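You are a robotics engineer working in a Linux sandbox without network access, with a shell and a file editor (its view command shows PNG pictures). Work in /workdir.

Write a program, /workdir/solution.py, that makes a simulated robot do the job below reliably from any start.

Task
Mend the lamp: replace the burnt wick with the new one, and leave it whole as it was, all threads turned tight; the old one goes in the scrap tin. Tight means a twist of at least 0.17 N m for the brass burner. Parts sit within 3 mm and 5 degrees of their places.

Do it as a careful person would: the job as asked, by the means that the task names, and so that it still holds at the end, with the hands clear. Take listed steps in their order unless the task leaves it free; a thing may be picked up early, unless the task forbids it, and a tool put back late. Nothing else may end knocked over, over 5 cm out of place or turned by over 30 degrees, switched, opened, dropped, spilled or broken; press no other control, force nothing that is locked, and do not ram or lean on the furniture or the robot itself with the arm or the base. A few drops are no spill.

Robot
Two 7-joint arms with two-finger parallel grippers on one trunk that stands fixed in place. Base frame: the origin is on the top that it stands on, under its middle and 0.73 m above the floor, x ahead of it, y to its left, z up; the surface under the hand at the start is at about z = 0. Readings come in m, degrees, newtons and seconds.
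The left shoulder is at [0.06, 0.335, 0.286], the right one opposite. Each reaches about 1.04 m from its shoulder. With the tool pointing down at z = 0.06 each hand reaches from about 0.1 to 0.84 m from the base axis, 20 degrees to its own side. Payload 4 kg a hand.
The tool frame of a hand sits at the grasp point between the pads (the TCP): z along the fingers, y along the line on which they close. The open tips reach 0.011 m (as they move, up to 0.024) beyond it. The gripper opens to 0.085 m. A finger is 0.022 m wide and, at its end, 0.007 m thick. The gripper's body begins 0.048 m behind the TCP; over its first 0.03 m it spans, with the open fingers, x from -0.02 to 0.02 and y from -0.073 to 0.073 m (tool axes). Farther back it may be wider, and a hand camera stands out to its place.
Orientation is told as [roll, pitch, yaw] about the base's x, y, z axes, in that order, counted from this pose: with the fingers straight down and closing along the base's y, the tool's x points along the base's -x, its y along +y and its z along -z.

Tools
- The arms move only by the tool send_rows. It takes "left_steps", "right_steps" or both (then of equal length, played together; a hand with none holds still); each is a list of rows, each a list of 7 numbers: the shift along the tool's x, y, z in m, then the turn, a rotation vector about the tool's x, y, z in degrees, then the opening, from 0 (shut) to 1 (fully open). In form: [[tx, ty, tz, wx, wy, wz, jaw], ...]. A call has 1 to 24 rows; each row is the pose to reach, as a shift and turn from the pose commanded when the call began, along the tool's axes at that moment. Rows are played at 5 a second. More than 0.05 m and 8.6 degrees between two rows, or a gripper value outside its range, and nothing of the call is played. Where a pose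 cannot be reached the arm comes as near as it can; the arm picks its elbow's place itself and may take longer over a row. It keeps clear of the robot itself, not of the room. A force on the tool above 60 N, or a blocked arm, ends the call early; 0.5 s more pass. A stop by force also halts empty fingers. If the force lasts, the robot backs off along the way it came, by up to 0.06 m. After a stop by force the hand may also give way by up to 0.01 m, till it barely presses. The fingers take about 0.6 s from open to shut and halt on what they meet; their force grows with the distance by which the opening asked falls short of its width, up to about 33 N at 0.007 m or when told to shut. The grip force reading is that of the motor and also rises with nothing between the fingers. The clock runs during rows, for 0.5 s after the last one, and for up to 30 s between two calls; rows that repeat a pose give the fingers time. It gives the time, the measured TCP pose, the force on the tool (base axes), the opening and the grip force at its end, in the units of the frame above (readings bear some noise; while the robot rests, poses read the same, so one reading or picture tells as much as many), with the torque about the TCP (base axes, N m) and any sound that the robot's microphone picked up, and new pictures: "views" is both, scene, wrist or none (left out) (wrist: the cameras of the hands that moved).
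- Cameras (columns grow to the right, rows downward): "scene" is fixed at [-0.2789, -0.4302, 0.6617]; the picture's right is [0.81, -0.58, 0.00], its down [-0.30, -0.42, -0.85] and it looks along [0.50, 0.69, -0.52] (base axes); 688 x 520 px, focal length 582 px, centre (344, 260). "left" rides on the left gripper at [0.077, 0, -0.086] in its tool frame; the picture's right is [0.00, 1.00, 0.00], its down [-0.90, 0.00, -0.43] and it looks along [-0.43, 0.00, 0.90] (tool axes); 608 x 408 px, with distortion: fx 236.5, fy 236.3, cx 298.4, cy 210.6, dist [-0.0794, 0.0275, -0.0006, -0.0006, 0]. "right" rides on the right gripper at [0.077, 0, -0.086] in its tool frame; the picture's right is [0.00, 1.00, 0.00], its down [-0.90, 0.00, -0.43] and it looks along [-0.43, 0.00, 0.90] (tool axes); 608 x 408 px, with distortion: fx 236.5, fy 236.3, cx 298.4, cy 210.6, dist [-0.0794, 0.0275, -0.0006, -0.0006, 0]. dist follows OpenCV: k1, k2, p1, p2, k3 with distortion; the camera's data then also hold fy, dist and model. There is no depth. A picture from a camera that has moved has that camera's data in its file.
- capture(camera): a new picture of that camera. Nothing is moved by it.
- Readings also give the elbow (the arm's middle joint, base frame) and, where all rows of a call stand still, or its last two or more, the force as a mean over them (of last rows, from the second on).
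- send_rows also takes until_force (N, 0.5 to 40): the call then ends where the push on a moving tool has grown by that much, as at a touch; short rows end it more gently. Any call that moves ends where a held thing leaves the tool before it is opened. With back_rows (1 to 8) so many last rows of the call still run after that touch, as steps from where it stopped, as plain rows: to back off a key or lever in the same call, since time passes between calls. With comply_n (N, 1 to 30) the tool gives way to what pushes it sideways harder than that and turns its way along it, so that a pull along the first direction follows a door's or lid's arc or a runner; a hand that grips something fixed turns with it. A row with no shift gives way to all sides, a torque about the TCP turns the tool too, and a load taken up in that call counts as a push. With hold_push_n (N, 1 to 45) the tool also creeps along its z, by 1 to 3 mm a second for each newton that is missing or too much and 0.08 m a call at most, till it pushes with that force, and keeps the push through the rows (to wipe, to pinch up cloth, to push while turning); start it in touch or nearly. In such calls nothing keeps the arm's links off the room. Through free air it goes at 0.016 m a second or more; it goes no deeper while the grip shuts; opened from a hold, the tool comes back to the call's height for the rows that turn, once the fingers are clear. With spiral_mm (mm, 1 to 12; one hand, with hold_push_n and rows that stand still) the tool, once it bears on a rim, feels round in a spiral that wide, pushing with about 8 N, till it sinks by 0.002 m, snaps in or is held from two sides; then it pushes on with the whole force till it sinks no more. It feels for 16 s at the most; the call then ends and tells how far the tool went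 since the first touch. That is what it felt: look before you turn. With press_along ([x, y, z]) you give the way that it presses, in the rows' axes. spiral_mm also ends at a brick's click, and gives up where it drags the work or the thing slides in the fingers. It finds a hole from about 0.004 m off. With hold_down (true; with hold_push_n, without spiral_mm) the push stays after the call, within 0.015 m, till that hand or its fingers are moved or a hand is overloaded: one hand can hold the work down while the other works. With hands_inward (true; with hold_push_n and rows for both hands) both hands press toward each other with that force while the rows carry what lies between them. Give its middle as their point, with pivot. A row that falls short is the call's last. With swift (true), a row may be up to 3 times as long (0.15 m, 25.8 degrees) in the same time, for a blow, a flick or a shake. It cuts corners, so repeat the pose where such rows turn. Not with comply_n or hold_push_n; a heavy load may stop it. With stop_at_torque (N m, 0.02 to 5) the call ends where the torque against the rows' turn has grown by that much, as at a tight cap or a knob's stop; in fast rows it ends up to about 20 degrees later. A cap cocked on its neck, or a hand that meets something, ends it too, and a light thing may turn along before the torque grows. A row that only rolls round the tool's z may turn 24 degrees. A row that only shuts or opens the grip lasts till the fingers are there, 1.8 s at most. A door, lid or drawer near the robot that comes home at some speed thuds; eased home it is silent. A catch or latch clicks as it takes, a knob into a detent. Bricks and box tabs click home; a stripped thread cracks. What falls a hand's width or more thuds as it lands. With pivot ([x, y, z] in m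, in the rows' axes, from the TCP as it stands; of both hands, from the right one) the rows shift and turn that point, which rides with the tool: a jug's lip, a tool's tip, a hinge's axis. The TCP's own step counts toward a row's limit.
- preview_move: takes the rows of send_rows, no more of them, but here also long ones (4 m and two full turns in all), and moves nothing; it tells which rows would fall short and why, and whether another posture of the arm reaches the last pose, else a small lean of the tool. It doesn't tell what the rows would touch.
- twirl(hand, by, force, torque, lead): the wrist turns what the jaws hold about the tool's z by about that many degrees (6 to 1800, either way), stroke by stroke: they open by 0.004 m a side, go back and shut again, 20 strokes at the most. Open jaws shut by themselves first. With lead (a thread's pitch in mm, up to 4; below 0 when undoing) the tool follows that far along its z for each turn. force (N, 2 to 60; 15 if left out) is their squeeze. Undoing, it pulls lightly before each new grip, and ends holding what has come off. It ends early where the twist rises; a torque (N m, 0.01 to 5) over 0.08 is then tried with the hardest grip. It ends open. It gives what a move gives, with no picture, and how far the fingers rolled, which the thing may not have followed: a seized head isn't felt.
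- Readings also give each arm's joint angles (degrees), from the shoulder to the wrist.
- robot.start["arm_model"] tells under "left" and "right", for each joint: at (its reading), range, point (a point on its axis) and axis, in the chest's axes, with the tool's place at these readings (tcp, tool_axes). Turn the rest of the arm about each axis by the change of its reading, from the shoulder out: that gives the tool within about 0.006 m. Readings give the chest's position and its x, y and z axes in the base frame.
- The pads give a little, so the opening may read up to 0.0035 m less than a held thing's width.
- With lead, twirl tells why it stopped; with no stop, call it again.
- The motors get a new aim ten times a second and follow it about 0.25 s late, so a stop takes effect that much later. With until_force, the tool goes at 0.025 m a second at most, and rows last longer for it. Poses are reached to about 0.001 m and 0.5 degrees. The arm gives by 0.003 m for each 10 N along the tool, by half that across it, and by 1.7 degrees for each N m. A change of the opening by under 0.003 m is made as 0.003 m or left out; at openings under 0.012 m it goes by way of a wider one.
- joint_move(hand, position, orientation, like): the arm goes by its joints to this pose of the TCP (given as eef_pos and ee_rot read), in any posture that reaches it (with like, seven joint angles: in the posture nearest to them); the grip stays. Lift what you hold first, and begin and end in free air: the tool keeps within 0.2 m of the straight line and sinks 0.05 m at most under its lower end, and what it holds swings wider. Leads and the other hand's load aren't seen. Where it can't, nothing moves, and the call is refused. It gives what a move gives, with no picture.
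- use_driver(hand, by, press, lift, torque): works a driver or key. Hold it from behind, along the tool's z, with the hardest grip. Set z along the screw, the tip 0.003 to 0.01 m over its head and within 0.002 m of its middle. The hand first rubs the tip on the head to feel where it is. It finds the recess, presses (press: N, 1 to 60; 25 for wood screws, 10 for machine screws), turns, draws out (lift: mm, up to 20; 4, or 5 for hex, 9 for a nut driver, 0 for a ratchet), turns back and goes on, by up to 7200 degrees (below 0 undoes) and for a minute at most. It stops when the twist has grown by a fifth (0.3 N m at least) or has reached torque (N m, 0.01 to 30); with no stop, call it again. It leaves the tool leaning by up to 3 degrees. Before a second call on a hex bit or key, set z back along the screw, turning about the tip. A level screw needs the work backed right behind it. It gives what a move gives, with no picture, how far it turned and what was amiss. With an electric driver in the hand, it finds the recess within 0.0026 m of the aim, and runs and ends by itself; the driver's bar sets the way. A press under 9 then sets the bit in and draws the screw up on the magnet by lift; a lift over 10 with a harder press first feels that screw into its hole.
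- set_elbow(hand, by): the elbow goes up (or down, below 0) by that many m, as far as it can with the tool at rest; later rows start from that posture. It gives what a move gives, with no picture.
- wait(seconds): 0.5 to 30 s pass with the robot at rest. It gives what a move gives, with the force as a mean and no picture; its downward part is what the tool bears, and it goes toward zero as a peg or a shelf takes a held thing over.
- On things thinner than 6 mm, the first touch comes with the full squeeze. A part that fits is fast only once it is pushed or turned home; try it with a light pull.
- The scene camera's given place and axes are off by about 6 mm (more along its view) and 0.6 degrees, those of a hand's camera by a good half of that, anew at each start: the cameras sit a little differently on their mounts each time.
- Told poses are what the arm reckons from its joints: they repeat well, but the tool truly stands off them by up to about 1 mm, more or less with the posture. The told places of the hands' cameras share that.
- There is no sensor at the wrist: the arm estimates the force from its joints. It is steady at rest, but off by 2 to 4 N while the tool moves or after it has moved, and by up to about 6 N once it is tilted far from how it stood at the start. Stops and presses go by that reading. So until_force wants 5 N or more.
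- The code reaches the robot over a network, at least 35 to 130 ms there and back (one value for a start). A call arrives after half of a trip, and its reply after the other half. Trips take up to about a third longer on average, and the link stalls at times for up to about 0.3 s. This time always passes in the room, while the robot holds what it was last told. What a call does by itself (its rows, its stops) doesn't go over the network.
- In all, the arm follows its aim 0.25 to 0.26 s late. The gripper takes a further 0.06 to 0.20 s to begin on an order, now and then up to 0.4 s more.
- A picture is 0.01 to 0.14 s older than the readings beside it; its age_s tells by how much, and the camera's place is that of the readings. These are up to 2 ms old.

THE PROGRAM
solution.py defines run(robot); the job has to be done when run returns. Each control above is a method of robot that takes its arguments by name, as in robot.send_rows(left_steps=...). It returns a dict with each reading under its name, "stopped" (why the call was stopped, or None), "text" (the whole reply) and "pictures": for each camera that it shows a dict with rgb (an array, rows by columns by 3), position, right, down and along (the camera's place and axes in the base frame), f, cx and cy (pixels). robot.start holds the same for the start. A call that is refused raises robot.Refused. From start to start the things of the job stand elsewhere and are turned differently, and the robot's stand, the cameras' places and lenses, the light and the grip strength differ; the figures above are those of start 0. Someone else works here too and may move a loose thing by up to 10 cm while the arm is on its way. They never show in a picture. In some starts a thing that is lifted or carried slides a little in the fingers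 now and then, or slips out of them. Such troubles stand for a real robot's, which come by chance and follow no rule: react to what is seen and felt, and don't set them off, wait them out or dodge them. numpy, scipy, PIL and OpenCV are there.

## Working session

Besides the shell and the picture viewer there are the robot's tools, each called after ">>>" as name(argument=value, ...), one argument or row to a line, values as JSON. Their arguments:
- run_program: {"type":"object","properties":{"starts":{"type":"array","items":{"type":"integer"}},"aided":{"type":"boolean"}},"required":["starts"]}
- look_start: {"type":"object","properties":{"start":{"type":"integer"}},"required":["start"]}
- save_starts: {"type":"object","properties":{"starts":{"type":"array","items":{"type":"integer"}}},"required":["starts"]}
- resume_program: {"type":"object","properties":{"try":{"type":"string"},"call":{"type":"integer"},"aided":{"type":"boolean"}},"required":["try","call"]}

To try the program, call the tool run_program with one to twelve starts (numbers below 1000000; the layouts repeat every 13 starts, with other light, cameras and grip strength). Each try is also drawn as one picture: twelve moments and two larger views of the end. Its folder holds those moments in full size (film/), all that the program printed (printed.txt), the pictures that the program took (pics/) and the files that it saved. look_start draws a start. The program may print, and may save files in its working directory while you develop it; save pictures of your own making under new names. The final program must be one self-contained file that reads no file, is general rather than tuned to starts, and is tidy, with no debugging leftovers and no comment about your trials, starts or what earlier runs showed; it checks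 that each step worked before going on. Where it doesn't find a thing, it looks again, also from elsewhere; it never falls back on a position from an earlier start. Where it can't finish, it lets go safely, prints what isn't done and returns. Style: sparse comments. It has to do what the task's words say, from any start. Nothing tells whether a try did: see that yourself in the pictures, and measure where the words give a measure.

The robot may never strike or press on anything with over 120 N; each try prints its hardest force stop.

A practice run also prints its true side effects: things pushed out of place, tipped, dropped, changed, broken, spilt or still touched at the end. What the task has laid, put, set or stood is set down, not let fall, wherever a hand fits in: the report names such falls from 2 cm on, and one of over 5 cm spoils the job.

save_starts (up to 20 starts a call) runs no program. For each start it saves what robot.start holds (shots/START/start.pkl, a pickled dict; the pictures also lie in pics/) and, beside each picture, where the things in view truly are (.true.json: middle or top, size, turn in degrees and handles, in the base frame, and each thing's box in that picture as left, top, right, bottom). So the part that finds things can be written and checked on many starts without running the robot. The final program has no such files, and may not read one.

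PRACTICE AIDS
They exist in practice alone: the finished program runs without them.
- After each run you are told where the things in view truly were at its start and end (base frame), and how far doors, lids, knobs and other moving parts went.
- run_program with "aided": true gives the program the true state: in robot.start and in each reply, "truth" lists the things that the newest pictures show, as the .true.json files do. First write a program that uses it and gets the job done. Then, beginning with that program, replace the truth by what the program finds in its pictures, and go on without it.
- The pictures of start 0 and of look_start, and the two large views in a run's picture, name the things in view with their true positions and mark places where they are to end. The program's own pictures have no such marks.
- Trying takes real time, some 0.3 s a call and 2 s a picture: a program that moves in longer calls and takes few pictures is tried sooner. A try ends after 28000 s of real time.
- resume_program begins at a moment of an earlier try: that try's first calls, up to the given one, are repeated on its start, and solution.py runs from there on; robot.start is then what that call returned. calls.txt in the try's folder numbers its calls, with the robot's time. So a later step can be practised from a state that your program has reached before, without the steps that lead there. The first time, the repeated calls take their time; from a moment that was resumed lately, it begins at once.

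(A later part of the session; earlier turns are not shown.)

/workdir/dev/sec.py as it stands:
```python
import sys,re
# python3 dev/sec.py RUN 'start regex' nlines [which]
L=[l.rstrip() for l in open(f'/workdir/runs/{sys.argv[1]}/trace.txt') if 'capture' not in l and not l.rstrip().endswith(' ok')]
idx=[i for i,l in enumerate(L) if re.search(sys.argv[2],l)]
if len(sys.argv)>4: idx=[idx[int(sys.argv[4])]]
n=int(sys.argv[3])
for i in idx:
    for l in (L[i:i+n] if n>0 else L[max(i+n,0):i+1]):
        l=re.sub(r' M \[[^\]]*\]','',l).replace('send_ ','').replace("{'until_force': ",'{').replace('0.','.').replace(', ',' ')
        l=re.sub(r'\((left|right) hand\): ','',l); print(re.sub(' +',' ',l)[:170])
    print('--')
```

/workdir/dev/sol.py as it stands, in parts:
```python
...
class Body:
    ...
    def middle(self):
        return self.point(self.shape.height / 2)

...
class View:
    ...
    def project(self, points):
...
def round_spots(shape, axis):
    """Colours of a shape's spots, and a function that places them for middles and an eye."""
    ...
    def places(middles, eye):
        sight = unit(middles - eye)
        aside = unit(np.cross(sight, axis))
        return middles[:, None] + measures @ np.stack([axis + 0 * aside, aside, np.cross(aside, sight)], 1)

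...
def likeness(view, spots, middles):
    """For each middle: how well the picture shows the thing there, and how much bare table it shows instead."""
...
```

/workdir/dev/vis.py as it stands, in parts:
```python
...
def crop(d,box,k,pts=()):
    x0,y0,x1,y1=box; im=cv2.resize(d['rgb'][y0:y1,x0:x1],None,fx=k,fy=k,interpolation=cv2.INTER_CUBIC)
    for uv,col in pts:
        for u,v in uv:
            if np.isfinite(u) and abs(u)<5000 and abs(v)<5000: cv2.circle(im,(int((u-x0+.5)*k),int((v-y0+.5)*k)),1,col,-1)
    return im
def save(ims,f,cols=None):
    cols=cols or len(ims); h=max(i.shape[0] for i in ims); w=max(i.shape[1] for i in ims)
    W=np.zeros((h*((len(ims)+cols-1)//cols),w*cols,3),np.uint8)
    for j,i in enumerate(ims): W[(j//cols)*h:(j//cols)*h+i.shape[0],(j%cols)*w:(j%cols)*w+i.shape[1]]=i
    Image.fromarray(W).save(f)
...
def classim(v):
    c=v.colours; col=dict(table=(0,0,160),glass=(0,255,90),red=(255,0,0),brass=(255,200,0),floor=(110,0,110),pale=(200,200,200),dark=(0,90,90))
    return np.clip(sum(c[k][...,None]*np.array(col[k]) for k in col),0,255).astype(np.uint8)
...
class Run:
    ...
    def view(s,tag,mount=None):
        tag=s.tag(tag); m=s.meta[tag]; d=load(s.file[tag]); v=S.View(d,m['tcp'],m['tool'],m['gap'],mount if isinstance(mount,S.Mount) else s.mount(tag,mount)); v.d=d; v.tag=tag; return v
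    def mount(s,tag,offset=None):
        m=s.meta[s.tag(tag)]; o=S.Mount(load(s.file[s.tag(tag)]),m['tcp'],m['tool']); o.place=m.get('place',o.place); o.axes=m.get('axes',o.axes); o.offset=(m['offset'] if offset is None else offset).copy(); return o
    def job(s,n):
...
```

View /workdir/runs/023_start50/film.png

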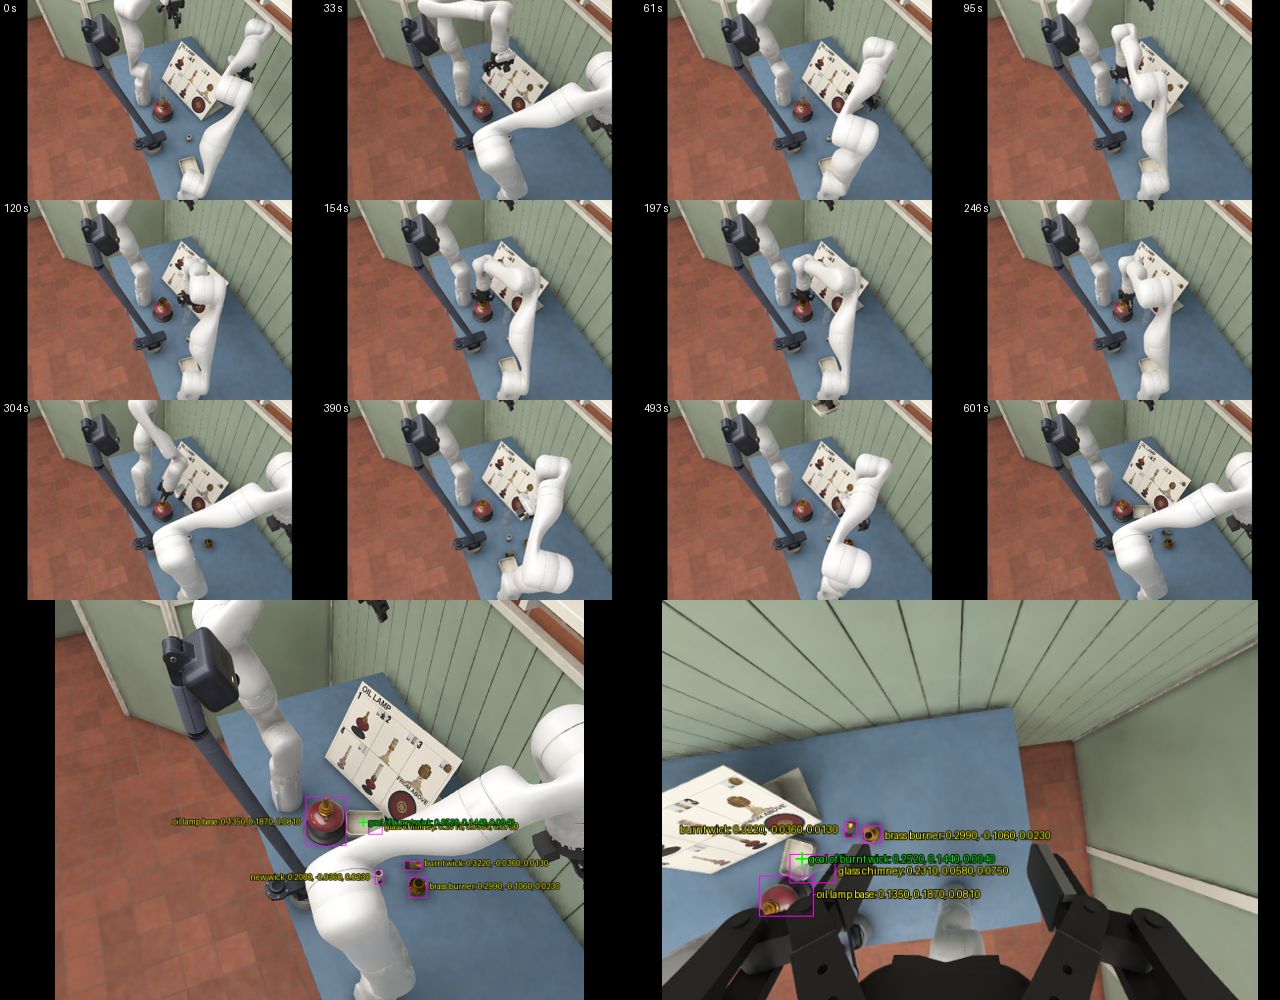

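```bash
cd /workdir && python3 dev/sec.py 023_start50 '\[246\]' 22 | cut -c1-220; python3 dev/sec.py 023_start42 'set_down old wick' 22 | cut -c1-220
```

```text
 [246] 453s l n1 [.1405 -.1527 .0875] [.0 19.9 83.7] F [-2.7 .0 -.1] gap .0465
> set_down old wick tin t=453
 -> hold 247_left old wick@[.1627 -.1611 .0722] ax[-.994 .11 -.0] tcp at .023 best .88
 -> refine tin@[.142 -.1404 .0127] ax[-.104 -.995 -.002] sup 1.00
 [248] 454s l n3 [.1364 -.1942 .0871] [.0 19.9 83.7] F [-2.9 -.6 -.3] gap .0465
 [249] 458s l n13 {6} [.1364 -.1946 .0372] [.0 19.9 83.7] F [-1.5 -.5 1.3] gap .0465
 [250] 460s l n23 {6} [.1366 -.1944 .0318] [.0 19.9 83.7] F [-3.4 -.9 1.7] gap .0465 STOP row 9 touch; the commanded pose now lies on the row's line as far along as the t
 [251] 461s l n1 [.1366 -.1943 .0317] [.0 19.9 83.7] F [-2.7 -.4 .7] gap .058
 [252] 462s l n3 [.1381 -.1805 .07] [.0 19.9 83.7] F [-1.7 -2.1 -1.8] gap .0575
> shows_in_tin t=462
 -> shows_in_tin True
> pick new wick lamp t=462
> grasp new wick lamp t=462
> ways_to_hold new wick new wick@[.2102 -.0338 .0] ax[.0 .0 1.0] lamp t=462
 ways [(.72 'r') (.91 'r') (.91 'r') (.94 'r') (.94 'r')] cpu 3.6
 [254] 468s l n8 [.1381 -.1796 .36] [-.1 19.9 83.8] F [-1.1 -2.2 -1.8] gap .0575
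 [255] 472s joint l [.3002 .1116 .4194] [.0 -.2 -18.0] F [-1.8 -2.5 -1.4] gap .0575
 [256] 475s joint l [.32 .3661 .6135] [.1 24.9 -172.1] F [.5 -.8 -3.1] gap .0575
 [257] 479s joint r [.2099 -.0341 .3597] [.1 .1 -165.0] F [.7 1.1 .2] gap .0848
 [259] 480s r n1 [.2101 -.0341 .3599] [.0 .1 -165.0] F [.8 1.2 .0] gap .04
 find 1 tin@[-.0573 -.3556 .013] ax[.966 .259 .0] score .16 near lying
 find 1 chimney@[.248 .0781 .0] ax[.0 .0 1.0] score .29 near
--
> set_down old wick t=483
 fit ['265_left'] old wick@[.3383 -.1574 .0381] ax[.305 .948 .096] moved [.0 .0 -.0] sup .02
 -> hold 265_left old wick@[.3383 -.1574 .0381] ax[.305 .948 .096] tcp at .06 best .42 regrip
 [266] 485s l n1 [.3484 -.0997 .0703] [-23.1 -37.8 85.1] F [-2.4 .6 .9] gap .0231
 [267] 487s l n7 {6} [.3484 -.0998 .0452] [-23.2 -37.8 85.2] F [-1.7 -.5 5.0] gap .0231
 [268] 490s l n24 {6} [.3481 -.1002 .0348] [-23.1 -37.8 85.1] F [-1.0 .2 5.2] gap .0231 STOP row 13 touch; the commanded pose now lies on the row's line as far along as t
 [269] 491s l n1 [.3481 -.1002 .0347] [-23.1 -37.8 85.1] F [-1.0 .1 4.8] gap .0352
 [270] 492s l n2 [.3317 -.1197 .0613] [-23.1 -37.8 85.1] F [-1.0 -.1 1.9] gap .0352
 -> refine old wick@[.3412 -.147 .013] ax[.306 .952 .003] sup .27
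 find 1 old wick@[.3636 -.0951 .0] ax[.0 .0 1.0] score .23 near
 find 1 old wick@[.3515 -.108 .013] ax[.259 .966 .0] score .59 near lying
 -> refine old wick@[.3524 -.1148 .0136] ax[.226 .973 -.049] sup .80
!! Trouble the old wick has moved
> recover t=492
 [272] 494s l n1 [.3317 -.1199 .062] [-23.1 -37.8 85.1] F [-.5 .2 2.0] gap .0504
 [273] 496s l n8 [.3312 -.1194 .3604] [-23.0 -37.6 84.9] F [-1.2 .1 1.6] gap .0504
> pick old wick t=496
> grasp old wick t=496
> ways_to_hold old wick old wick@[.3524 -.1148 .0136] ax[.226 .973 -.049] t=496
 ways [(2.32 'l') (3.45 'l') (3.58 'r') (3.68 'l') (3.7 'r')] cpu 2.2
 [274] 521s joint l [.3001 .1114 .4204] [.1 -.1 -179.9] F [-.5 -2.0 -1.1] gap .0504
 [275] 525s joint l [.3463 -.0612 .3595] [18.9 -18.9 -109.4] F [-1.9 -1.3 1.0] gap .0504
--
> set_down old wick tin t=705
 -> hold 354_left old wick@[.1164 -.2494 .0735] ax[.995 .099 -.002] tcp at .023 best 1.0
 -> refine tin@[.128 -.26 .0129] ax[.106 .994 -.003] sup 1.00
 [355] 707s l n3 [.1341 -.1955 .09] [-.2 -19.9 -84.2] F [-1.7 -4.9 -.3] gap .0464
 [356] 710s l n13 {6} [.134 -.1955 .038] [-.2 -19.9 -84.2] F [-.9 -2.4 .9] gap .0464
 [357] 712s l n24 {6} [.134 -.1956 .0324] [-.2 -19.8 -84.2] F [-1.3 -2.3 1.2] gap .0464 STOP row 9 touch; the commanded pose now lies on the row's line as far along as th
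 [358] 713s l n1 [.134 -.1956 .0321] [-.2 -19.8 -84.2] F [-1.4 -2.3 .8] gap .058
 [359] 714s l n3 [.1336 -.1808 .0706] [-.2 -19.8 -84.2] F [-1.4 -1.7 -.7] gap .058
> shows_in_tin t=714
 -> shows_in_tin True
> pick new wick lamp t=714
> grasp new wick lamp t=714
> ways_to_hold new wick new wick@[.1387 .0098 .0] ax[.0 .0 1.0] lamp t=714
 ways [(.78 'r') (.79 'r') (.86 'r') (.89 'r') (1.23 'r')] cpu 2.0
 [361] 719s l n8 [.1329 -.1787 .3597] [-.2 -19.8 -84.3] F [-.4 -1.8 -1.2] gap .058
 [362] 728s joint l [.3204 .3652 .6138] [-.1 25.0 -172.2] F [1.3 -1.3 -.4] gap .058
 [363] 733s joint r [.1385 .0093 .3595] [.0 -.2 165.1] F [2.0 .7 .1] gap .0852
 [365] 735s r n1 [.1387 .0093 .3597] [.0 -.2 165.0] F [2.1 .6 .1] gap .0404
 find 1 tin@[.0468 -.3678 .013] ax[-.707 .707 .0] score .24 near lying
!! Trouble not where it was: tin
> recover t=735
 [367] 736s r n1 [.1387 .0093 .3597] [.0 -.2 165.1] F [2.0 .6 .1] gap .0556
--
```

```bash
cd /workdir && python3 dev/sec.py 023_start41 'Trouble stopped' -14 | cut -c1-220; python3 dev/sec.py 023_start46 'Trouble stopped' -12 | cut -c1-220;  python3 dev/sec.py 023_start46 'does not come off' -14 | cut -c1-220; python3 dev/sec.py 023_start41 'does not come off' -14 | cut -c1-220
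```

```text
 [122] 222s r n6 [.1289 .1383 .3602] [.0 -.1 14.9] F [-2.1 .3 -2.9] gap .0691
 [123] 228s joint r [.129 .1383 .3596] [.1 -.2 -104.9] F [1.2 1.1 -1.2] gap .0691
 [125] 229s r n1 [.129 .1382 .3594] [.1 -.2 -104.9] F [1.0 1.1 -1.3] gap .0691
 [127] 231s r n4 [.1295 .1379 .2034] [.0 -.2 -104.9] F [.8 .9 -.9] gap .0691
 fit ['128_right'] lamp@[.1292 .1377 -.0001] ax[.001 .002 1.0] moved [.1 -.2 -.1] sup .79
 [129] 232s r n1 [.1293 .1377 .2038] [.0 -.1 -104.9] F [.7 1.0 -1.3] gap .0691
 [130] 236s r n16 {7} [.1295 .1379 .1404] [.0 -.2 -104.9] F [1.6 1.3 -.2] gap .0691
 fit ['131_right'] lamp@[.1294 .1378 -.0001] ax[.001 .002 1.0] moved [.1 -.0 -.1] sup .66
 [132] 238s r n1 [.1296 .138 .1409] [.0 -.1 -104.9] F [1.5 1.4 .0] gap .0499
 [133] 240s r n4 {7} [.1293 .1381 .1537] [.0 -.1 -104.9] F [2.5 2.0 -2.4] gap .0499
> lamp_is_lifted burner@[.1293 .1383 .1282] ax[-.0 -.002 1.0] t=240
 fit ['134_right'] lamp@[.1292 .1378 .0004] ax[.001 .003 1.0] moved [-.1 .1 .5] sup .93
 -> lamp_is_lifted False
 [135] 241s r n7 [.1293 .1378 .1776] [.0 .0 -104.9] F [2.3 2.0 -1.4] gap .0312 STOP row 6 the held thing left the tool
!! Trouble stopped in row 6 the held thing left the tool; the commanded pose is now the measured one
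--
 [146] 277s r n1 [.2087 .1816 .3603] [-.1 .0 -164.7] F [.4 -.1 -1.7] gap .0691
 [148] 279s r n4 [.2087 .1819 .2025] [.0 .0 -164.7] F [-.7 -.9 2.9] gap .0691
 fit ['149_right'] lamp@[.2085 .1817 -.0001] ax[.001 .0 1.0] moved [.2 .3 -.1] sup .80
 [150] 280s r n1 [.2087 .1817 .2034] [-.1 .0 -164.7] F [-.6 -1.2 2.8] gap .0691
 [151] 284s r n16 {7} [.2088 .1817 .141] [.0 .0 -164.7] F [.5 -.1 .3] gap .0691
 fit ['152_right'] lamp@[.2084 .1814 -.0002] ax[.001 .0 1.0] moved [-.2 -.3 -.2] sup .66
 [153] 286s r n1 [.2088 .1818 .1409] [-.1 .0 -165.2] F [3.2 -.8 .2] gap .0497
 [154] 287s r n4 {7} [.2086 .1824 .1535] [-.1 .0 -165.2] F [.1 -.4 -1.3] gap .0497
> lamp_is_lifted burner@[.2082 .1823 .1273] ax[.0 -.002 1.0] t=287
 fit ['155_right'] lamp@[.2083 .1814 .0001] ax[.0 .0 1.0] moved [-.1 .0 .2] sup .88
 -> lamp_is_lifted False
 [156] 289s r n7 [.2084 .1818 .1858] [-.1 .0 -165.2] F [.1 -.7 1.5] gap .0219 STOP row 7 the held thing left the tool
!! Trouble stopped in row 7 the held thing left the tool; the commanded pose is now the measured one
--
 fit ['152_right'] lamp@[.2084 .1814 -.0002] ax[.001 .0 1.0] moved [-.2 -.3 -.2] sup .66
 [153] 286s r n1 [.2088 .1818 .1409] [-.1 .0 -165.2] F [3.2 -.8 .2] gap .0497
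 [154] 287s r n4 {7} [.2086 .1824 .1535] [-.1 .0 -165.2] F [.1 -.4 -1.3] gap .0497
> lamp_is_lifted burner@[.2082 .1823 .1273] ax[.0 -.002 1.0] t=287
 fit ['155_right'] lamp@[.2083 .1814 .0001] ax[.0 .0 1.0] moved [-.1 .0 .2] sup .88
 -> lamp_is_lifted False
 [156] 289s r n7 [.2084 .1818 .1858] [-.1 .0 -165.2] F [.1 -.7 1.5] gap .0219 STOP row 7 the held thing left the tool
!! Trouble stopped in row 7 the held thing left the tool; the commanded pose is now the measured one
> recover t=289
 [157] 290s r n1 [.2084 .1818 .1858] [-.1 .0 -165.2] F [.1 -.3 .7] gap .0224
> place t=290
 [159] 292s r n2 [.2089 .1817 .2142] [-.3 .2 -165.2] F [.4 -.4 .3] gap .0 STOP row 2 the held thing left the tool
!! Trouble stopped in row 2 the held thing left the tool; the commanded pose is now the measured one
--
> grasp burner t=306
> ways_to_hold burner burner@[.207 .1784 .1151] ax[.0 -.001 1.0] t=306
 ways [(.69 'r') (.7 'r') (.71 'r') (.75 'r') (.75 'r')] cpu 5.6
 [169] 314s r n4 [.2086 .1812 .3595] [.0 .1 -45.1] F [.5 -.3 1.0] gap .0689
 [170] 316s joint r [.2067 .1784 .3601] [.0 .1 -45.1] F [-1.8 -1.7 1.1] gap .0689
 [172] 317s r n1 [.2067 .1784 .3599] [.0 .1 -45.1] F [-2.0 -1.5 .9] gap .0689
 [174] 319s r n4 [.2073 .1786 .2038] [.0 .1 -45.2] F [1.1 .0 1.3] gap .0689
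 fit ['175_right'] lamp@[.207 .1788 .0001] ax[.001 -.002 1.0] moved [.1 .3 .1] sup .76
 [176] 320s r n1 [.2068 .1783 .2036] [.0 .1 -45.1] F [1.1 .4 .8] gap .0689
 [177] 323s r n16 {7} [.207 .179 .141] [.0 .1 -45.1] F [-1.3 -1.0 1.2] gap .0689
 fit ['178_right'] lamp@[.2071 .1783 -.0003] ax[-.002 .001 1.0] moved [-.3 -.2 -.3] sup .63
 [179] 325s r n1 [.2067 .1789 .1415] [-.1 .1 -45.0] F [-2.3 -1.1 .8] gap .05
 [180] 326s r n4 {7} [.2072 .179 .1415] [-.1 .1 -45.1] F [-.4 -.6 2.2] gap .05 STOP row 3 touch; the commanded pose now lies on the row's line as far along as the tool go
 [181] 327s r n1 [.207 .1784 .1415] [-.1 .2 -45.0] F [-.3 1.2 1.4] gap .05
!! Trouble the burner does not come off
--
> grasp burner t=259
> ways_to_hold burner burner@[.1284 .1344 .115] ax[.002 .001 1.0] t=259
 ways [(1.03 'r') (1.04 'r') (1.04 'r') (1.05 'r') (1.06 'r')] cpu 5.2
 [151] 266s r n4 [.1295 .138 .3604] [.2 -.1 -45.2] F [1.1 .8 -.7] gap .0688
 [152] 267s joint r [.1288 .1347 .3603] [-.1 .2 -3.1] F [2.3 1.8 -1.7] gap .0688
 [154] 268s r n1 [.1288 .1348 .3601] [-.1 .2 -3.1] F [2.2 1.6 -1.6] gap .0688
 [156] 270s r n4 [.1289 .1341 .2025] [-.2 .1 -3.1] F [.8 -1.2 .8] gap .0688
 fit ['157_right'] lamp@[.1284 .1345 .0] ax[.001 .001 1.0] moved [-.1 .1 .0] sup .74
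 [158] 271s r n1 [.1285 .134 .2036] [-.1 .2 -3.1] F [.8 -.8 .5] gap .0688
 [159] 275s r n16 {7} [.1283 .1349 .1409] [-.1 .2 -3.1] F [1.0 .7 -.7] gap .0688
 fit ['160_right'] lamp@[.1282 .1345 .0001] ax[-.0 .001 1.0] moved [-.3 -.1 .1] sup .70
 [161] 277s r n1 [.1282 .1346 .1411] [-.1 .2 -3.1] F [1.0 .7 -.8] gap .0509
 [162] 278s r n4 {7} [.1281 .1348 .1411] [-.1 .2 -3.1] F [1.7 .3 -.3] gap .0509 STOP row 3 touch; the commanded pose now lies on the row's line as far along as the tool g
 [163] 279s r n1 [.1286 .1346 .1411] [-.2 .3 -3.1] F [.2 .2 -.4] gap .0509
!! Trouble the burner does not come off
--
```

```bash
cd /workdir; python3 dev/sec.py 023_start43 'not where it was: chimney' -8 0 | cut -c1-200; python3 dev/sec.py 023_start43 'not where it was: chimney' 16 1 | cut -c1-200; grep -n "^> \(pick\|place\|set_down\|survey\)\|Trouble" runs/023_start43/trace.txt | cut -c1-110 | sed -n 1,200p | awk '{printf "%s | ", $0} END {print ""}' | sed 's/t=//g; s/> //g; s/!! Trouble//g' | cut -c1-3500
```

```text
> grasp burner t=1900
> ways_to_hold burner burner@[.1504 .041 .115] ax[.0 .004 1.0] t=1900
 ways [(.0 'l') (.01 'l') (.02 'l') (.02 'l') (.03 'l')] cpu .3
 [864] 1902s l n4 [.1483 .0435 .3604] [.4 -.1 -169.8] F [.0 -.7 -1.3] gap .0688
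 [865] 1907s joint l [.1505 .0415 .3598] [.0 .2 105.0] F [-1.3 .9 -.2] gap .0684
 [867] 1908s l n1 [.1504 .0415 .3598] [.0 .2 105.0] F [-1.4 .8 -.2] gap .0684
 find 1 chimney@[.243 -.0673 .0] ax[.0 .0 1.0] score .38 near
 find 1 chimney@[.2865 -.1155 .02] ax[-.707 .707 .0] score .26 near lying
!! Trouble not where it was: chimney
--
!! Trouble not where it was: chimney
> recover t=2074
 [968] 2076s l n1 [.2431 -.0673 .3604] [.1 .1 44.9] F [.1 .8 -.7] gap .0688
> pick chimney lamp t=2076
> grasp chimney lamp t=2076
> ways_to_hold chimney chimney@[.232 -.0878 .0] ax[.0 .0 1.0] lamp t=2076
 ways [(.44 'l') (.45 'l') (.45 'l') (.46 'l') (.46 'l')] cpu 2.9
 [969] 2086s joint l [.232 -.0878 .3601] [.0 .0 165.0] F [-.3 .7 -1.0] gap .0688
 [971] 2087s l n1 [.232 -.0878 .3602] [.1 .0 165.0] F [-.3 .9 -1.0] gap .0536
 find 1 chimney@[.2258 -.0702 .0] ax[.0 .0 1.0] score .81 near
 find 1 chimney@[.1274 -.0088 .02] ax[.866 -.5 .0] score .47 near lying
!! Trouble not where it was: chimney
> recover t=2087
 [973] 2088s l n1 [.232 -.0878 .3601] [.1 .0 165.0] F [-.3 .9 -1.1] gap .0688
> finish t=2088
 [974] 2090s joint l [.3004 .1121 .42] [.0 .1 -179.9] F [.2 -.3 -1.3] gap .0688
--
9:survey 19 | 33:pick chimney 60 | 66:place 98 | 76:set_down chimney 106 | 171:pick burner 211 | 194:place 239 | 205: dropped for the test | 210:survey 254 | 246:pick old wick tin 302 | 272:place tin 340 | 282:set_down old wick tin 347 | 295:pick new wick lamp 357 | 317:place lamp 382 | 343:pick burner lamp 404 | 359: the burner has moved | 363:pick burner 424 | 380: the burner has moved | 384:pick burner 469 | 408:place 542 | 422: stopped in row 1 (right hand): the held thing left the tool; the commanded pose is now the meas | 425:place 551 | 439:set_down burner 558 | 446: the burner did not come to rest | 449:place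 563 | 461: the right hand fell short | 464:place 569 | 467: the right hand fell short | 470:place 574 | 480:set_down burner 582 | 495: the burner has moved | 499:pick burner 599 | 523:place 660 | 537:set_down burner 668 | 552: the burner has moved | 556:pick burner 681 | 584: the burner has moved | 588:pick burner 724 | 604:place 763 | 614:set_down burner 771 | 625:pick burner 779 | 642:place 829 | 652:set_down burner 836 | 663:pick burner 846 | 680:place 895 | 690:set_down burner 900 | 701:pick burner 910 | 718:place 959 | 728:set_down burner 965 | 739:pick burner 973 | 756:place 1020 | 766:set_down burner 1027 | 777:pick burner 1036 | 794:place 1084 | 804:set_down burner 1090 | 815:pick burner 1099 | 832:place 1148 | 842:set_down burner 1154 | 853:pick burner 1162 | 870:place 1216 | 880:set_down burner 1224 | 891:pick burner 1232 | 908:place 1285 | 918:set_down burner 1291 | 929:pick burner 1300 | 946:place 1352 | 956:set_down burner 1358 | 963: the burner did not come to rest | 966:place 1363 | 978: stopped in row 6 (right hand): the held thing left the tool; the commanded pose is now the meas | 983:survey 1376 | 1019:pick burner lamp 1425 | 1037: the burner has moved | 1041:pick burner 1450 | 1057:place 1491 | 1067:set_down burner 1499 | 1077:pick burner 1505 | 1097:place 1556 | 1107:set_down burner 1562 | 1118:pick burner 1570 | 1135:place 1618 | 1145:set_down burner 1624 | 1156:pick burner 1632 | 1173:place 1681 | 1183:set_down burner 1687 | 1194:pick burner 1696 | 1211:place 1748 | 1220:set_down burner 1754 | 1230:pick burner 1762 | 1247:place 1813 | 1257:set_down burner 1825 | 1268:pick burner lamp 1833 | 1298:place lamp 1872 | 1341: not where it was: chimney | 1479:pick chimney lamp 2062 | 1490: not where it was: chimney | 1493:pick chimney lamp 2076 | 1503: not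 where it was: chimney | 
```

```bash
cd /workdir && cat dev/vis.py | head -70; cat dev/ed.py
```

```text
import numpy as np, cv2, json, glob
from PIL import Image
from scipy.spatial.transform import Rotation as Rot
def load(f):
    d=json.load(open(f[:-3]+'json')); d['rgb']=np.array(Image.open(f).convert('RGB')); return d
def proj(d,P,off=np.zeros(6)):
    Rc=np.array([d['right'],d['down'],d['along']]); X=(np.asarray(P)-np.array(d['position']))@Rc.T
    X=(X-off[:3])@Rot.from_rotvec(off[3:]).as_matrix()
    x,y=X[...,0]/X[...,2],X[...,1]/X[...,2]; k1,k2,p1,p2,_=d.get('dist',[0]*5); r=x*x+y*y; s=1+k1*r+k2*r*r
    return np.stack([d['f']*(x*s+2*p1*x*y+p2*(r+2*x*x))+d['cx'],d.get('fy',d['f'])*(y*s+p1*(r+2*y*y)+2*p2*x*y)+d['cy']],-1)
def circ(c,z,r,n=90):
    a=np.linspace(0,2*np.pi,n,endpoint=False); return np.stack([c[0]+r*np.cos(a),c[1]+r*np.sin(a),0*a+z],-1)
def crop(d,box,k,pts=()):
    x0,y0,x1,y1=box; im=cv2.resize(d['rgb'][y0:y1,x0:x1],None,fx=k,fy=k,interpolation=cv2.INTER_CUBIC)
    for uv,col in pts:
        for u,v in uv:
            if np.isfinite(u) and abs(u)<5000 and abs(v)<5000: cv2.circle(im,(int((u-x0+.5)*k),int((v-y0+.5)*k)),1,col,-1)
    return im
def save(ims,f,cols=None):
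    cols=cols or len(ims); h=max(i.shape[0] for i in ims); w=max(i.shape[1] for i in ims)
    W=np.zeros((h*((len(ims)+cols-1)//cols),w*cols,3),np.uint8)
    for j,i in enumerate(ims): W[(j//cols)*h:(j//cols)*h+i.shape[0],(j%cols)*w:(j%cols)*w+i.shape[1]]=i
    Image.fromarray(W).save(f)
import sol as S
CAMR=np.array([[0,1,0],[-0.9026,0,-0.4305],[-0.4305,0,0.9026]]).T
def mkview(f,gap,mount):
    d=load(f); A=np.array([d['right'],d['down'],d['along']]).T; R=A@CAMR.T
    v=S.View(d,np.array(d['position'])-R@[0.077,0,-0.086],R,gap,M(mount)); v.d=d; v.f=f; return v
def overlay(v,bodies,k=3,pad=25,reach=2,others=(),mask=False):
    pts=[];al=[]
    for b in bodies:
        for e in b.edges:
            P,n,f,s=S.trace(v,b,e,[o for o in list(bodies)+list(others) if o is not b],reach)
            uv=v.project(P); al.append(uv); ok=(s>2.5)&(np.abs(f-np.sum(uv*n,-1))<1)
            pts+= [(uv[ok],(0,255,0)),(uv[~ok],(255,0,255))]
    al=np.concatenate(al)
    if len(al)==0: al=np.array([[0,0],[600,400]])
    lo=np.maximum(al.min(0)-pad,0).astype(int); hi=np.minimum(al.max(0)+pad,[608,408]).astype(int)
    d=v.d
    if mask:
        d=dict(d); im=d['rgb'].copy(); e=cv2.morphologyEx((v.open>.5).astype(np.uint8),cv2.MORPH_GRADIENT,np.ones((2,2),np.uint8))>0; im[e]=(255,255,0); d['rgb']=im
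    return crop(d,(*lo,*hi),k,pts)
def dims(obs,shape,lock=(),reach=2):
    "obs: list of (view, body, others); returns the shape with re-estimated measures"
    out=[]
    for i,e in enumerate(shape.edges):
        kind,m,sh=e; m=np.array(m); J=[];r=[];w=[]
        for v,b,o in obs:
            b=S.replace(b,shape=shape)
            P,n,f,s=S.trace(v,b,e,o,reach)
            if not len(P): continue
            F=S.frame_along(b.axis); loc=(P-b.foot)@F; rad=S.unit(loc*[1,1,0])@F.T
            g=lambda D:np.sum((v.project(P+1e-4*D)-v.project(P))*n,-1)/1e-4
            ax=b.axis+0*rad
            if kind=='rim': j=[g(ax),g(rad)]
            elif kind=='ball': j=[g(ax),g(rad*np.hypot(loc[:,0],loc[:,1])[:,None]/m[1]),g(ax*(loc[:,2:]-m[0])/m[2])]
            else:
                t=((loc[:,2]-m[0])/(m[1]-m[0]))[:,None]; j=[0*t[:,0],0*t[:,0],g(rad*(1-t)),g(rad*t)]
            J.append(np.array(j).T); r.append(f-np.sum(v.project(P)*n,-1)); w.append(np.minimum(s/10,1)**2)
        J,r,w=map(np.concatenate,(J,r,w))
        if i in lock: J[:,0]=0
        x=np.zeros(len(m))
        for sc in (1,.5,.5):
            W=w/(1+((r-J@x)/sc)**2)**2; x=np.linalg.solve((J.T*W)@J+np.eye(len(m))*1e5,(J.T*W)@r)
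        res=r-J@x
        out.append(((kind,tuple(float(a) for a in np.round(m+x,5)),sh),len(r),float(np.mean((np.abs(res)<.7)&(w>.06)).round(2)),float(np.median(np.abs(res[w>.06])).round(2))))
    return S.replace(shape,edges=tuple(o[0] for o in out)),out
def M(m):
    if isinstance(m,S.Mount): return m
    o=S.Mount(); o.offset=m; return o
def sub(p,a,b,end=None):
    p='/workdir/'+p; s=open(p).read()
    if end is None:
        assert s.count(a)==1,(p,a,s.count(a)); s=s.replace(a,b)
    else:
        i=s.index(a); j=s.index(end,i); s=s[:i]+b+s[j:]
    open(p,'w').write(s)
A,B,C,D,E,F,G,H=('src/'+x+'.py' for x in 'a_head b_shapes c_view d_find e_plan f_hands g_scene h_job'.split())
```

```bash
cd /workdir && sed -n 70,120p dev/vis.py; cat dev/truth.py; python3 dev/truth.py runs/023_start43 "glass chimney" "brass burner" | cut -c1-170 | head -70
```

```text
    o=S.Mount(); o.offset=m; return o
def logview(e,mount):
    mount=M(mount)
    v=S.View(e[1],e[2],e[3],e[4],mount); v.d=e[1]; return v
def maskim(v):
    im=v.d['rgb'].copy(); e=cv2.morphologyEx((v.open>.5).astype(np.uint8),cv2.MORPH_GRADIENT,np.ones((2,2),np.uint8))>0; im[e]=(255,255,0); return im
import pickle
def startview(i,side):
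    st=pickle.load(open(f'/workdir/shots/{i}/start.pkl','rb')); p=st['pictures'][side]
    T=Rot.from_euler('xyz',st[side+'_ee_rot'],degrees=True).as_matrix()@S.DOWN
    v=S.View(p,np.array(st[side+'_eef_pos']),T,.085,S.Mount()); v.d=p; return v
def classim(v):
    c=v.colours; col=dict(table=(0,0,160),glass=(0,255,90),red=(255,0,0),brass=(255,200,0),floor=(110,0,110),pale=(200,200,200),dark=(0,90,90))
    return np.clip(sum(c[k][...,None]*np.array(col[k]) for k in col),0,255).astype(np.uint8)
import os
class Run:
    "a traced try: .view(tag), .fits, .truth(n)"
    def __init__(s,name):
        s.dir=name if '/' in name else '/workdir/runs/'+name; s.L=pickle.load(open(s.dir+'/log.pkl','rb')); s.fits=s.L['fits']
        files=sorted((f for f in os.listdir(s.dir+'/pics') if f.endswith('png') and not f.startswith('000')),key=lambda f:int(f.split('_')[0]))
        tags=[f"{n:03d}_{k['camera']}" for n,name,k,r in s.L['replies'] if name=='capture']
        s.file={t:s.dir+'/pics/'+f for t,f in zip(tags,files)}; s.file.update({f'000_{c}':f'{s.dir}/pics/000_{c}.png' for c in ('left','right')})
        s.meta={v['tag']:v for v in s.L['views']}
    def tag(s,n): return n if isinstance(n,str) else [t for t in s.meta if int(t.split('_')[0])==n][0]
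    def view(s,tag,mount=None):
        tag=s.tag(tag); m=s.meta[tag]; d=load(s.file[tag]); v=S.View(d,m['tcp'],m['tool'],m['gap'],mount if isinstance(mount,S.Mount) else s.mount(tag,mount)); v.d=d; v.tag=tag; return v
    def mount(s,tag,offset=None):
        m=s.meta[s.tag(tag)]; o=S.Mount(load(s.file[s.tag(tag)]),m['tcp'],m['tool']); o.place=m.get('place',o.place); o.axes=m.get('axes',o.axes); o.offset=(m['offset'] if offset is None else offset).copy(); return o
    def job(s,n):
        "the Job as it was at the last step that began at or before call n"
        st=[x for x in s.L['states'] if x['n']<=n][-1]; B=lambda b:b and (S.Body(S.TIN,b[1]+[-.06,0,.013],S.X) if b[0]=='tin' and b[2][2]>.9 else S.Body(SH[b[0]],b[1],b[2]))
        class Rb:
            start=st['readings']; Refused=RuntimeError
            def capture(self,camera): return {'pictures':{camera:load(s.file['000_'+camera])}}
        j=S.Job(Rb()); c=j.scene; c.places={SH[b[0]]:B(b) for b in st['places']}; c.missing=[SH[x] for x in st['missing']]; c.fitted=[SH[x] for x in st['fitted']]; vars(c).update(st['flags'])
        for k,v in st['ground'].items(): a=getattr(c.ground,k); a[:]=np.unpackbits(v)[:a.size].reshape(a.shape)
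        c.ground.settle(c.posts()); j.held=B(st['held']); j.regrip=st['regrip']
        for h,d in zip(j.hands,st['hands']):
            h.aim,h.opening=d['aim'],d['opening']; vars(h.mount).update(d['mount'])
            if h.side==st['hand']: j.hand=h
        return j
    def final_mount(s,side): return [f['offset'] for f in s.fits if f['tags'][0].endswith(side)][-1].copy()
    def truth(s,n):
        out={}
        for k,t in s.L['truth']:
            if k<=n: out.update({o['name']:o for o in t})
        return out
SH={x.name:x for x in (S.LAMP,S.TIN,S.NEW_WICK,S.OLD_WICK,S.BURNER,S.CHIMNEY)}
def fitbody(f,which='end'):
    sh=S.stacked([SH[n] for n in f['fitted']]) if f['name']=='lamp' else SH[f['name']]
    return S.Body(sh,*f[which])
import pickle,sys
L=pickle.load(open(sys.argv[1]+'/log.pkl','rb')); prev={}
for n,t in L['truth']:
    for o in t:
        if len(sys.argv)>2 and not any(a in o['name'] for a in sys.argv[2:]): continue
        cur=(o.get('centre',o.get('top')),o.get('yaw'),o.get('tilt'))
        if cur!=prev.get(o['name']): print(n,o['name'],cur)
        prev[o['name']]=cur
0 glass chimney ([0.151, 0.041, 0.203], 136.0, 0)
0 brass burner ([0.151, 0.041, 0.135], 136.0, 0)
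48 glass chimney ([0.151, 0.041, 0.215], 136.0, 0)
52 glass chimney ([0.151, 0.04, 0.262], 136.0, 0)
57 glass chimney ([0.24, -0.075, 0.109], 140.0, 0)
63 glass chimney ([0.24, -0.075, 0.075], 140.0, 0)
87 brass burner ([0.151, 0.041, 0.136], -104.0, 0)
93 brass burner ([0.151, 0.041, 0.136], 16.0, 0)
99 brass burner ([0.151, 0.041, 0.137], 136.0, 0)
105 brass burner ([0.151, 0.041, 0.137], -103.0, 0)
111 brass burner ([0.151, 0.041, 0.138], 17.0, 0)
117 brass burner ([0.151, 0.041, 0.138], 137.0, 0)
126 brass burner ([0.151, 0.041, 0.138], -103.0, 0)
134 brass burner ([0.151, 0.041, 0.15], -103.0, 0)
138 brass burner ([0.151, 0.041, 0.21], -103.0, 1)
150 brass burner ([0.23, 0.179, 0.026], 72.0, 90)
270 brass burner ([0.23, 0.179, 0.056], 70.0, 89)
272 brass burner ([0.23, 0.179, 0.062], 70.0, 89)
280 brass burner ([0.244, 0.154, 0.025], 63.0, 90)
282 brass burner ([0.244, 0.154, 0.032], 62.0, 90)
287 brass burner ([0.248, 0.151, 0.03], 62.0, 90)
294 brass burner ([0.248, 0.151, 0.06], 63.0, 90)
296 brass burner ([0.248, 0.151, 0.064], 63.0, 90)
305 brass burner ([0.199, 0.16, 0.163], 63.0, 90)
310 brass burner ([0.008, 0.165, 0.04], 18.0, 90)
316 brass burner ([0.006, 0.165, 0.026], 16.0, 90)
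335 brass burner ([0.021, 0.164, 0.056], 0.0, 89)
337 brass burner ([0.02, 0.164, 0.068], 0.0, 89)
342 brass burner ([0.004, 0.165, 0.067], 0.0, 89)
348 brass burner ([0.05, 0.167, 0.026], 1.0, 90)
379 brass burner ([0.049, 0.166, 0.056], 1.0, 90)
384 brass burner ([0.045, 0.166, 0.057], -84.0, 90)
390 brass burner ([0.045, 0.165, 0.026], -85.0, 90)
405 brass burner ([0.055, 0.166, 0.056], -87.0, 90)
410 brass burner ([0.046, 0.164, 0.051], -168.0, 86)
416 brass burner ([0.047, 0.162, 0.026], -172.0, 90)
431 brass burner ([0.049, 0.15, 0.056], -172.0, 90)
436 brass burner ([0.045, 0.165, 0.056], -172.0, 90)
442 brass burner ([0.045, 0.165, 0.026], -172.0, 90)
457 brass burner ([0.046, 0.153, 0.055], -171.0, 90)
462 brass burner ([0.045, 0.165, 0.054], -171.0, 90)
468 brass burner ([0.048, 0.166, 0.026], -171.0, 90)
483 brass burner ([0.049, 0.154, 0.055], -171.0, 90)
488 brass burner ([0.045, 0.165, 0.055], -171.0, 90)
494 brass burner ([0.046, 0.165, 0.026], -171.0, 90)
509 brass burner ([0.048, 0.154, 0.055], -171.0, 90)
514 brass burner ([0.045, 0.165, 0.055], -171.0, 90)
520 brass burner ([0.053, 0.167, 0.026], -171.0, 90)
535 brass burner ([0.055, 0.156, 0.056], -171.0, 90)
540 brass burner ([0.06, 0.181, 0.056], -131.0, 90)
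546 brass burner ([0.059, 0.181, 0.026], -131.0, 90)
561 brass burner ([0.071, 0.17, 0.056], -130.0, 90)
566 brass burner ([0.06, 0.181, 0.056], -170.0, 90)
572 brass burner ([0.062, 0.181, 0.026], -170.0, 90)
587 brass burner ([0.065, 0.165, 0.057], -169.0, 90)
592 brass burner ([0.06, 0.181, 0.057], -169.0, 90)
598 brass burner ([0.057, 0.181, 0.026], -169.0, 90)
613 brass burner ([0.059, 0.174, 0.026], -173.0, 90)
618 brass burner ([0.06, 0.187, 0.026], -170.0, 90)
625 brass burner ([0.065, 0.166, 0.101], -170.0, 90)
627 brass burner ([0.065, 0.166, 0.106], -170.0, 90)
636 brass burner ([-0.013, 0.123, 0.026], 151.0, 90)
681 brass burner ([-0.013, 0.122, 0.056], 160.0, 90)
686 brass burner ([0.0, 0.136, 0.056], -116.0, 90)
691 brass burner ([0.0, 0.139, 0.026], -116.0, 90)
708 brass burner ([0.013, 0.142, 0.053], -114.0, 90)
713 brass burner ([0.0, 0.136, 0.053], -114.0, 90)
719 brass burner ([0.003, 0.14, 0.025], -114.0, 90)
734 brass burner ([0.021, 0.142, 0.054], -114.0, 90)
739 brass burner ([0.001, 0.135, 0.053], -114.0, 90)
```

```bash
cd /workdir && cat > dev/t34.py <<'E'
from vis import *
R=Run('023_start43'); ims=[]
for n in (867,971):
    v=R.view(n); j=R.job(n); b=j.scene.places[S.CHIMNEY]
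    print(n,b.foot.round(4),S.likeness(v,S.round_spots(S.CHIMNEY,b.axis),b.middle[None]), v.mount.offset.round(4))
    cols,pl=S.round_spots(S.CHIMNEY,b.axis); uv=v.project(pl(b.middle[None],v.centre))[0]
    lo=np.maximum(uv.min(0)-40,0).astype(int); hi=np.minimum(uv.max(0)+40,[608,408]).astype(int)
    ims.append(crop(v.d,(*lo,*hi),3,[(uv,(255,0,0))])); d=dict(rgb=classim(v)); ims.append(crop(d,(*lo,*hi),3,[(uv,(255,0,0))]))
save(ims,'tmp/a.png')
E
python3 dev/t34.py
```

```text
Traceback (most recent call last):
  File "/workdir/dev/t34.py", line 4, in <module>
    v=R.view(n); j=R.job(n); b=j.scene.places[S.CHIMNEY]
  File "/workdir/dev/vis.py", line 95, in view
    tag=s.tag(tag); m=s.meta[tag]; d=load(s.file[tag]); v=S.View(d,m['tcp'],m['tool'],m['gap'],mount if isinstance(mount,S.Mount) else s.mount(tag,mount)); v.d=d; v.tag=tag; return v
  File "/workdir/dev/vis.py", line 93, in tag
    def tag(s,n): return n if isinstance(n,str) else [t for t in s.meta if int(t.split('_')[0])==n][0]
                                                     ~~~~~~~~~~~~~~~~~~~~~~~~~~~~~~~~~~~~~~~~~~~~~~^^^
IndexError: list index out of range
```

View /workdir/tmp/a.png

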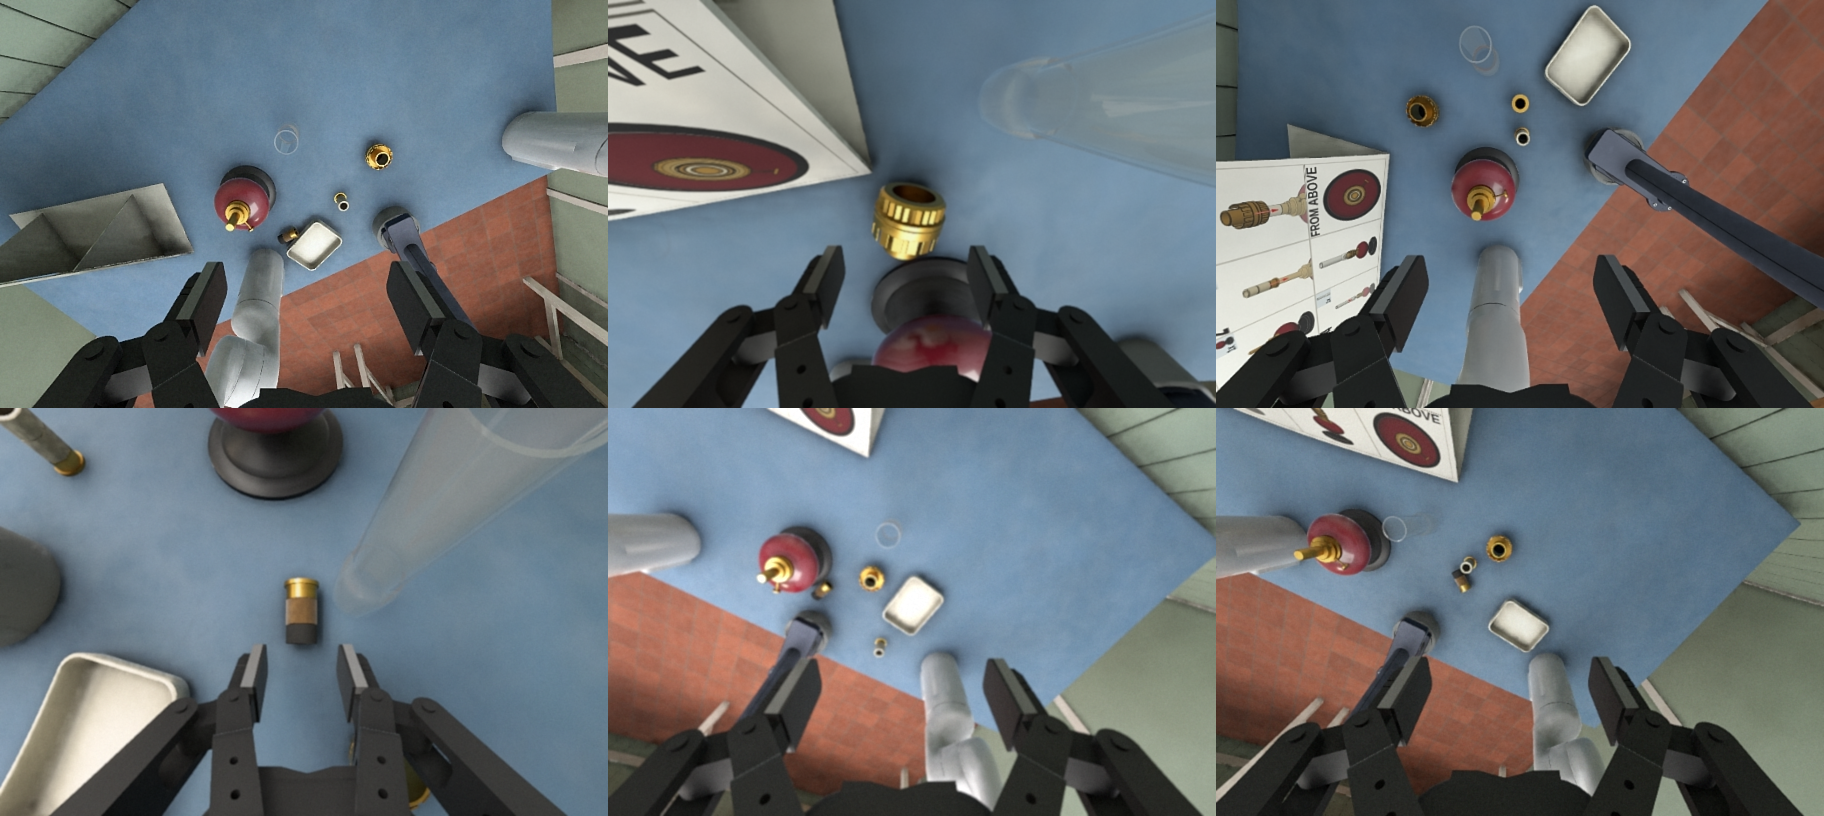

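```bash
cd /workdir && sed -i 's/(867,971)/(868,972)/' dev/t34.py && python3 dev/t34.py
```

```text
868 [ 2.397e-01 -7.540e-02  1.000e-04] (array([0.06676459], dtype=float32), array([0.73061144], dtype=float32)) [ 0.0006 -0.0026  0.0027  0.0026  0.0005  0.    ]
972 [ 0.232  -0.0878  0.    ] (array([0.09757815], dtype=float32), array([0.65695995], dtype=float32)) [ 0.0008 -0.0021  0.0027  0.0055 -0.0007 -0.0006]
```

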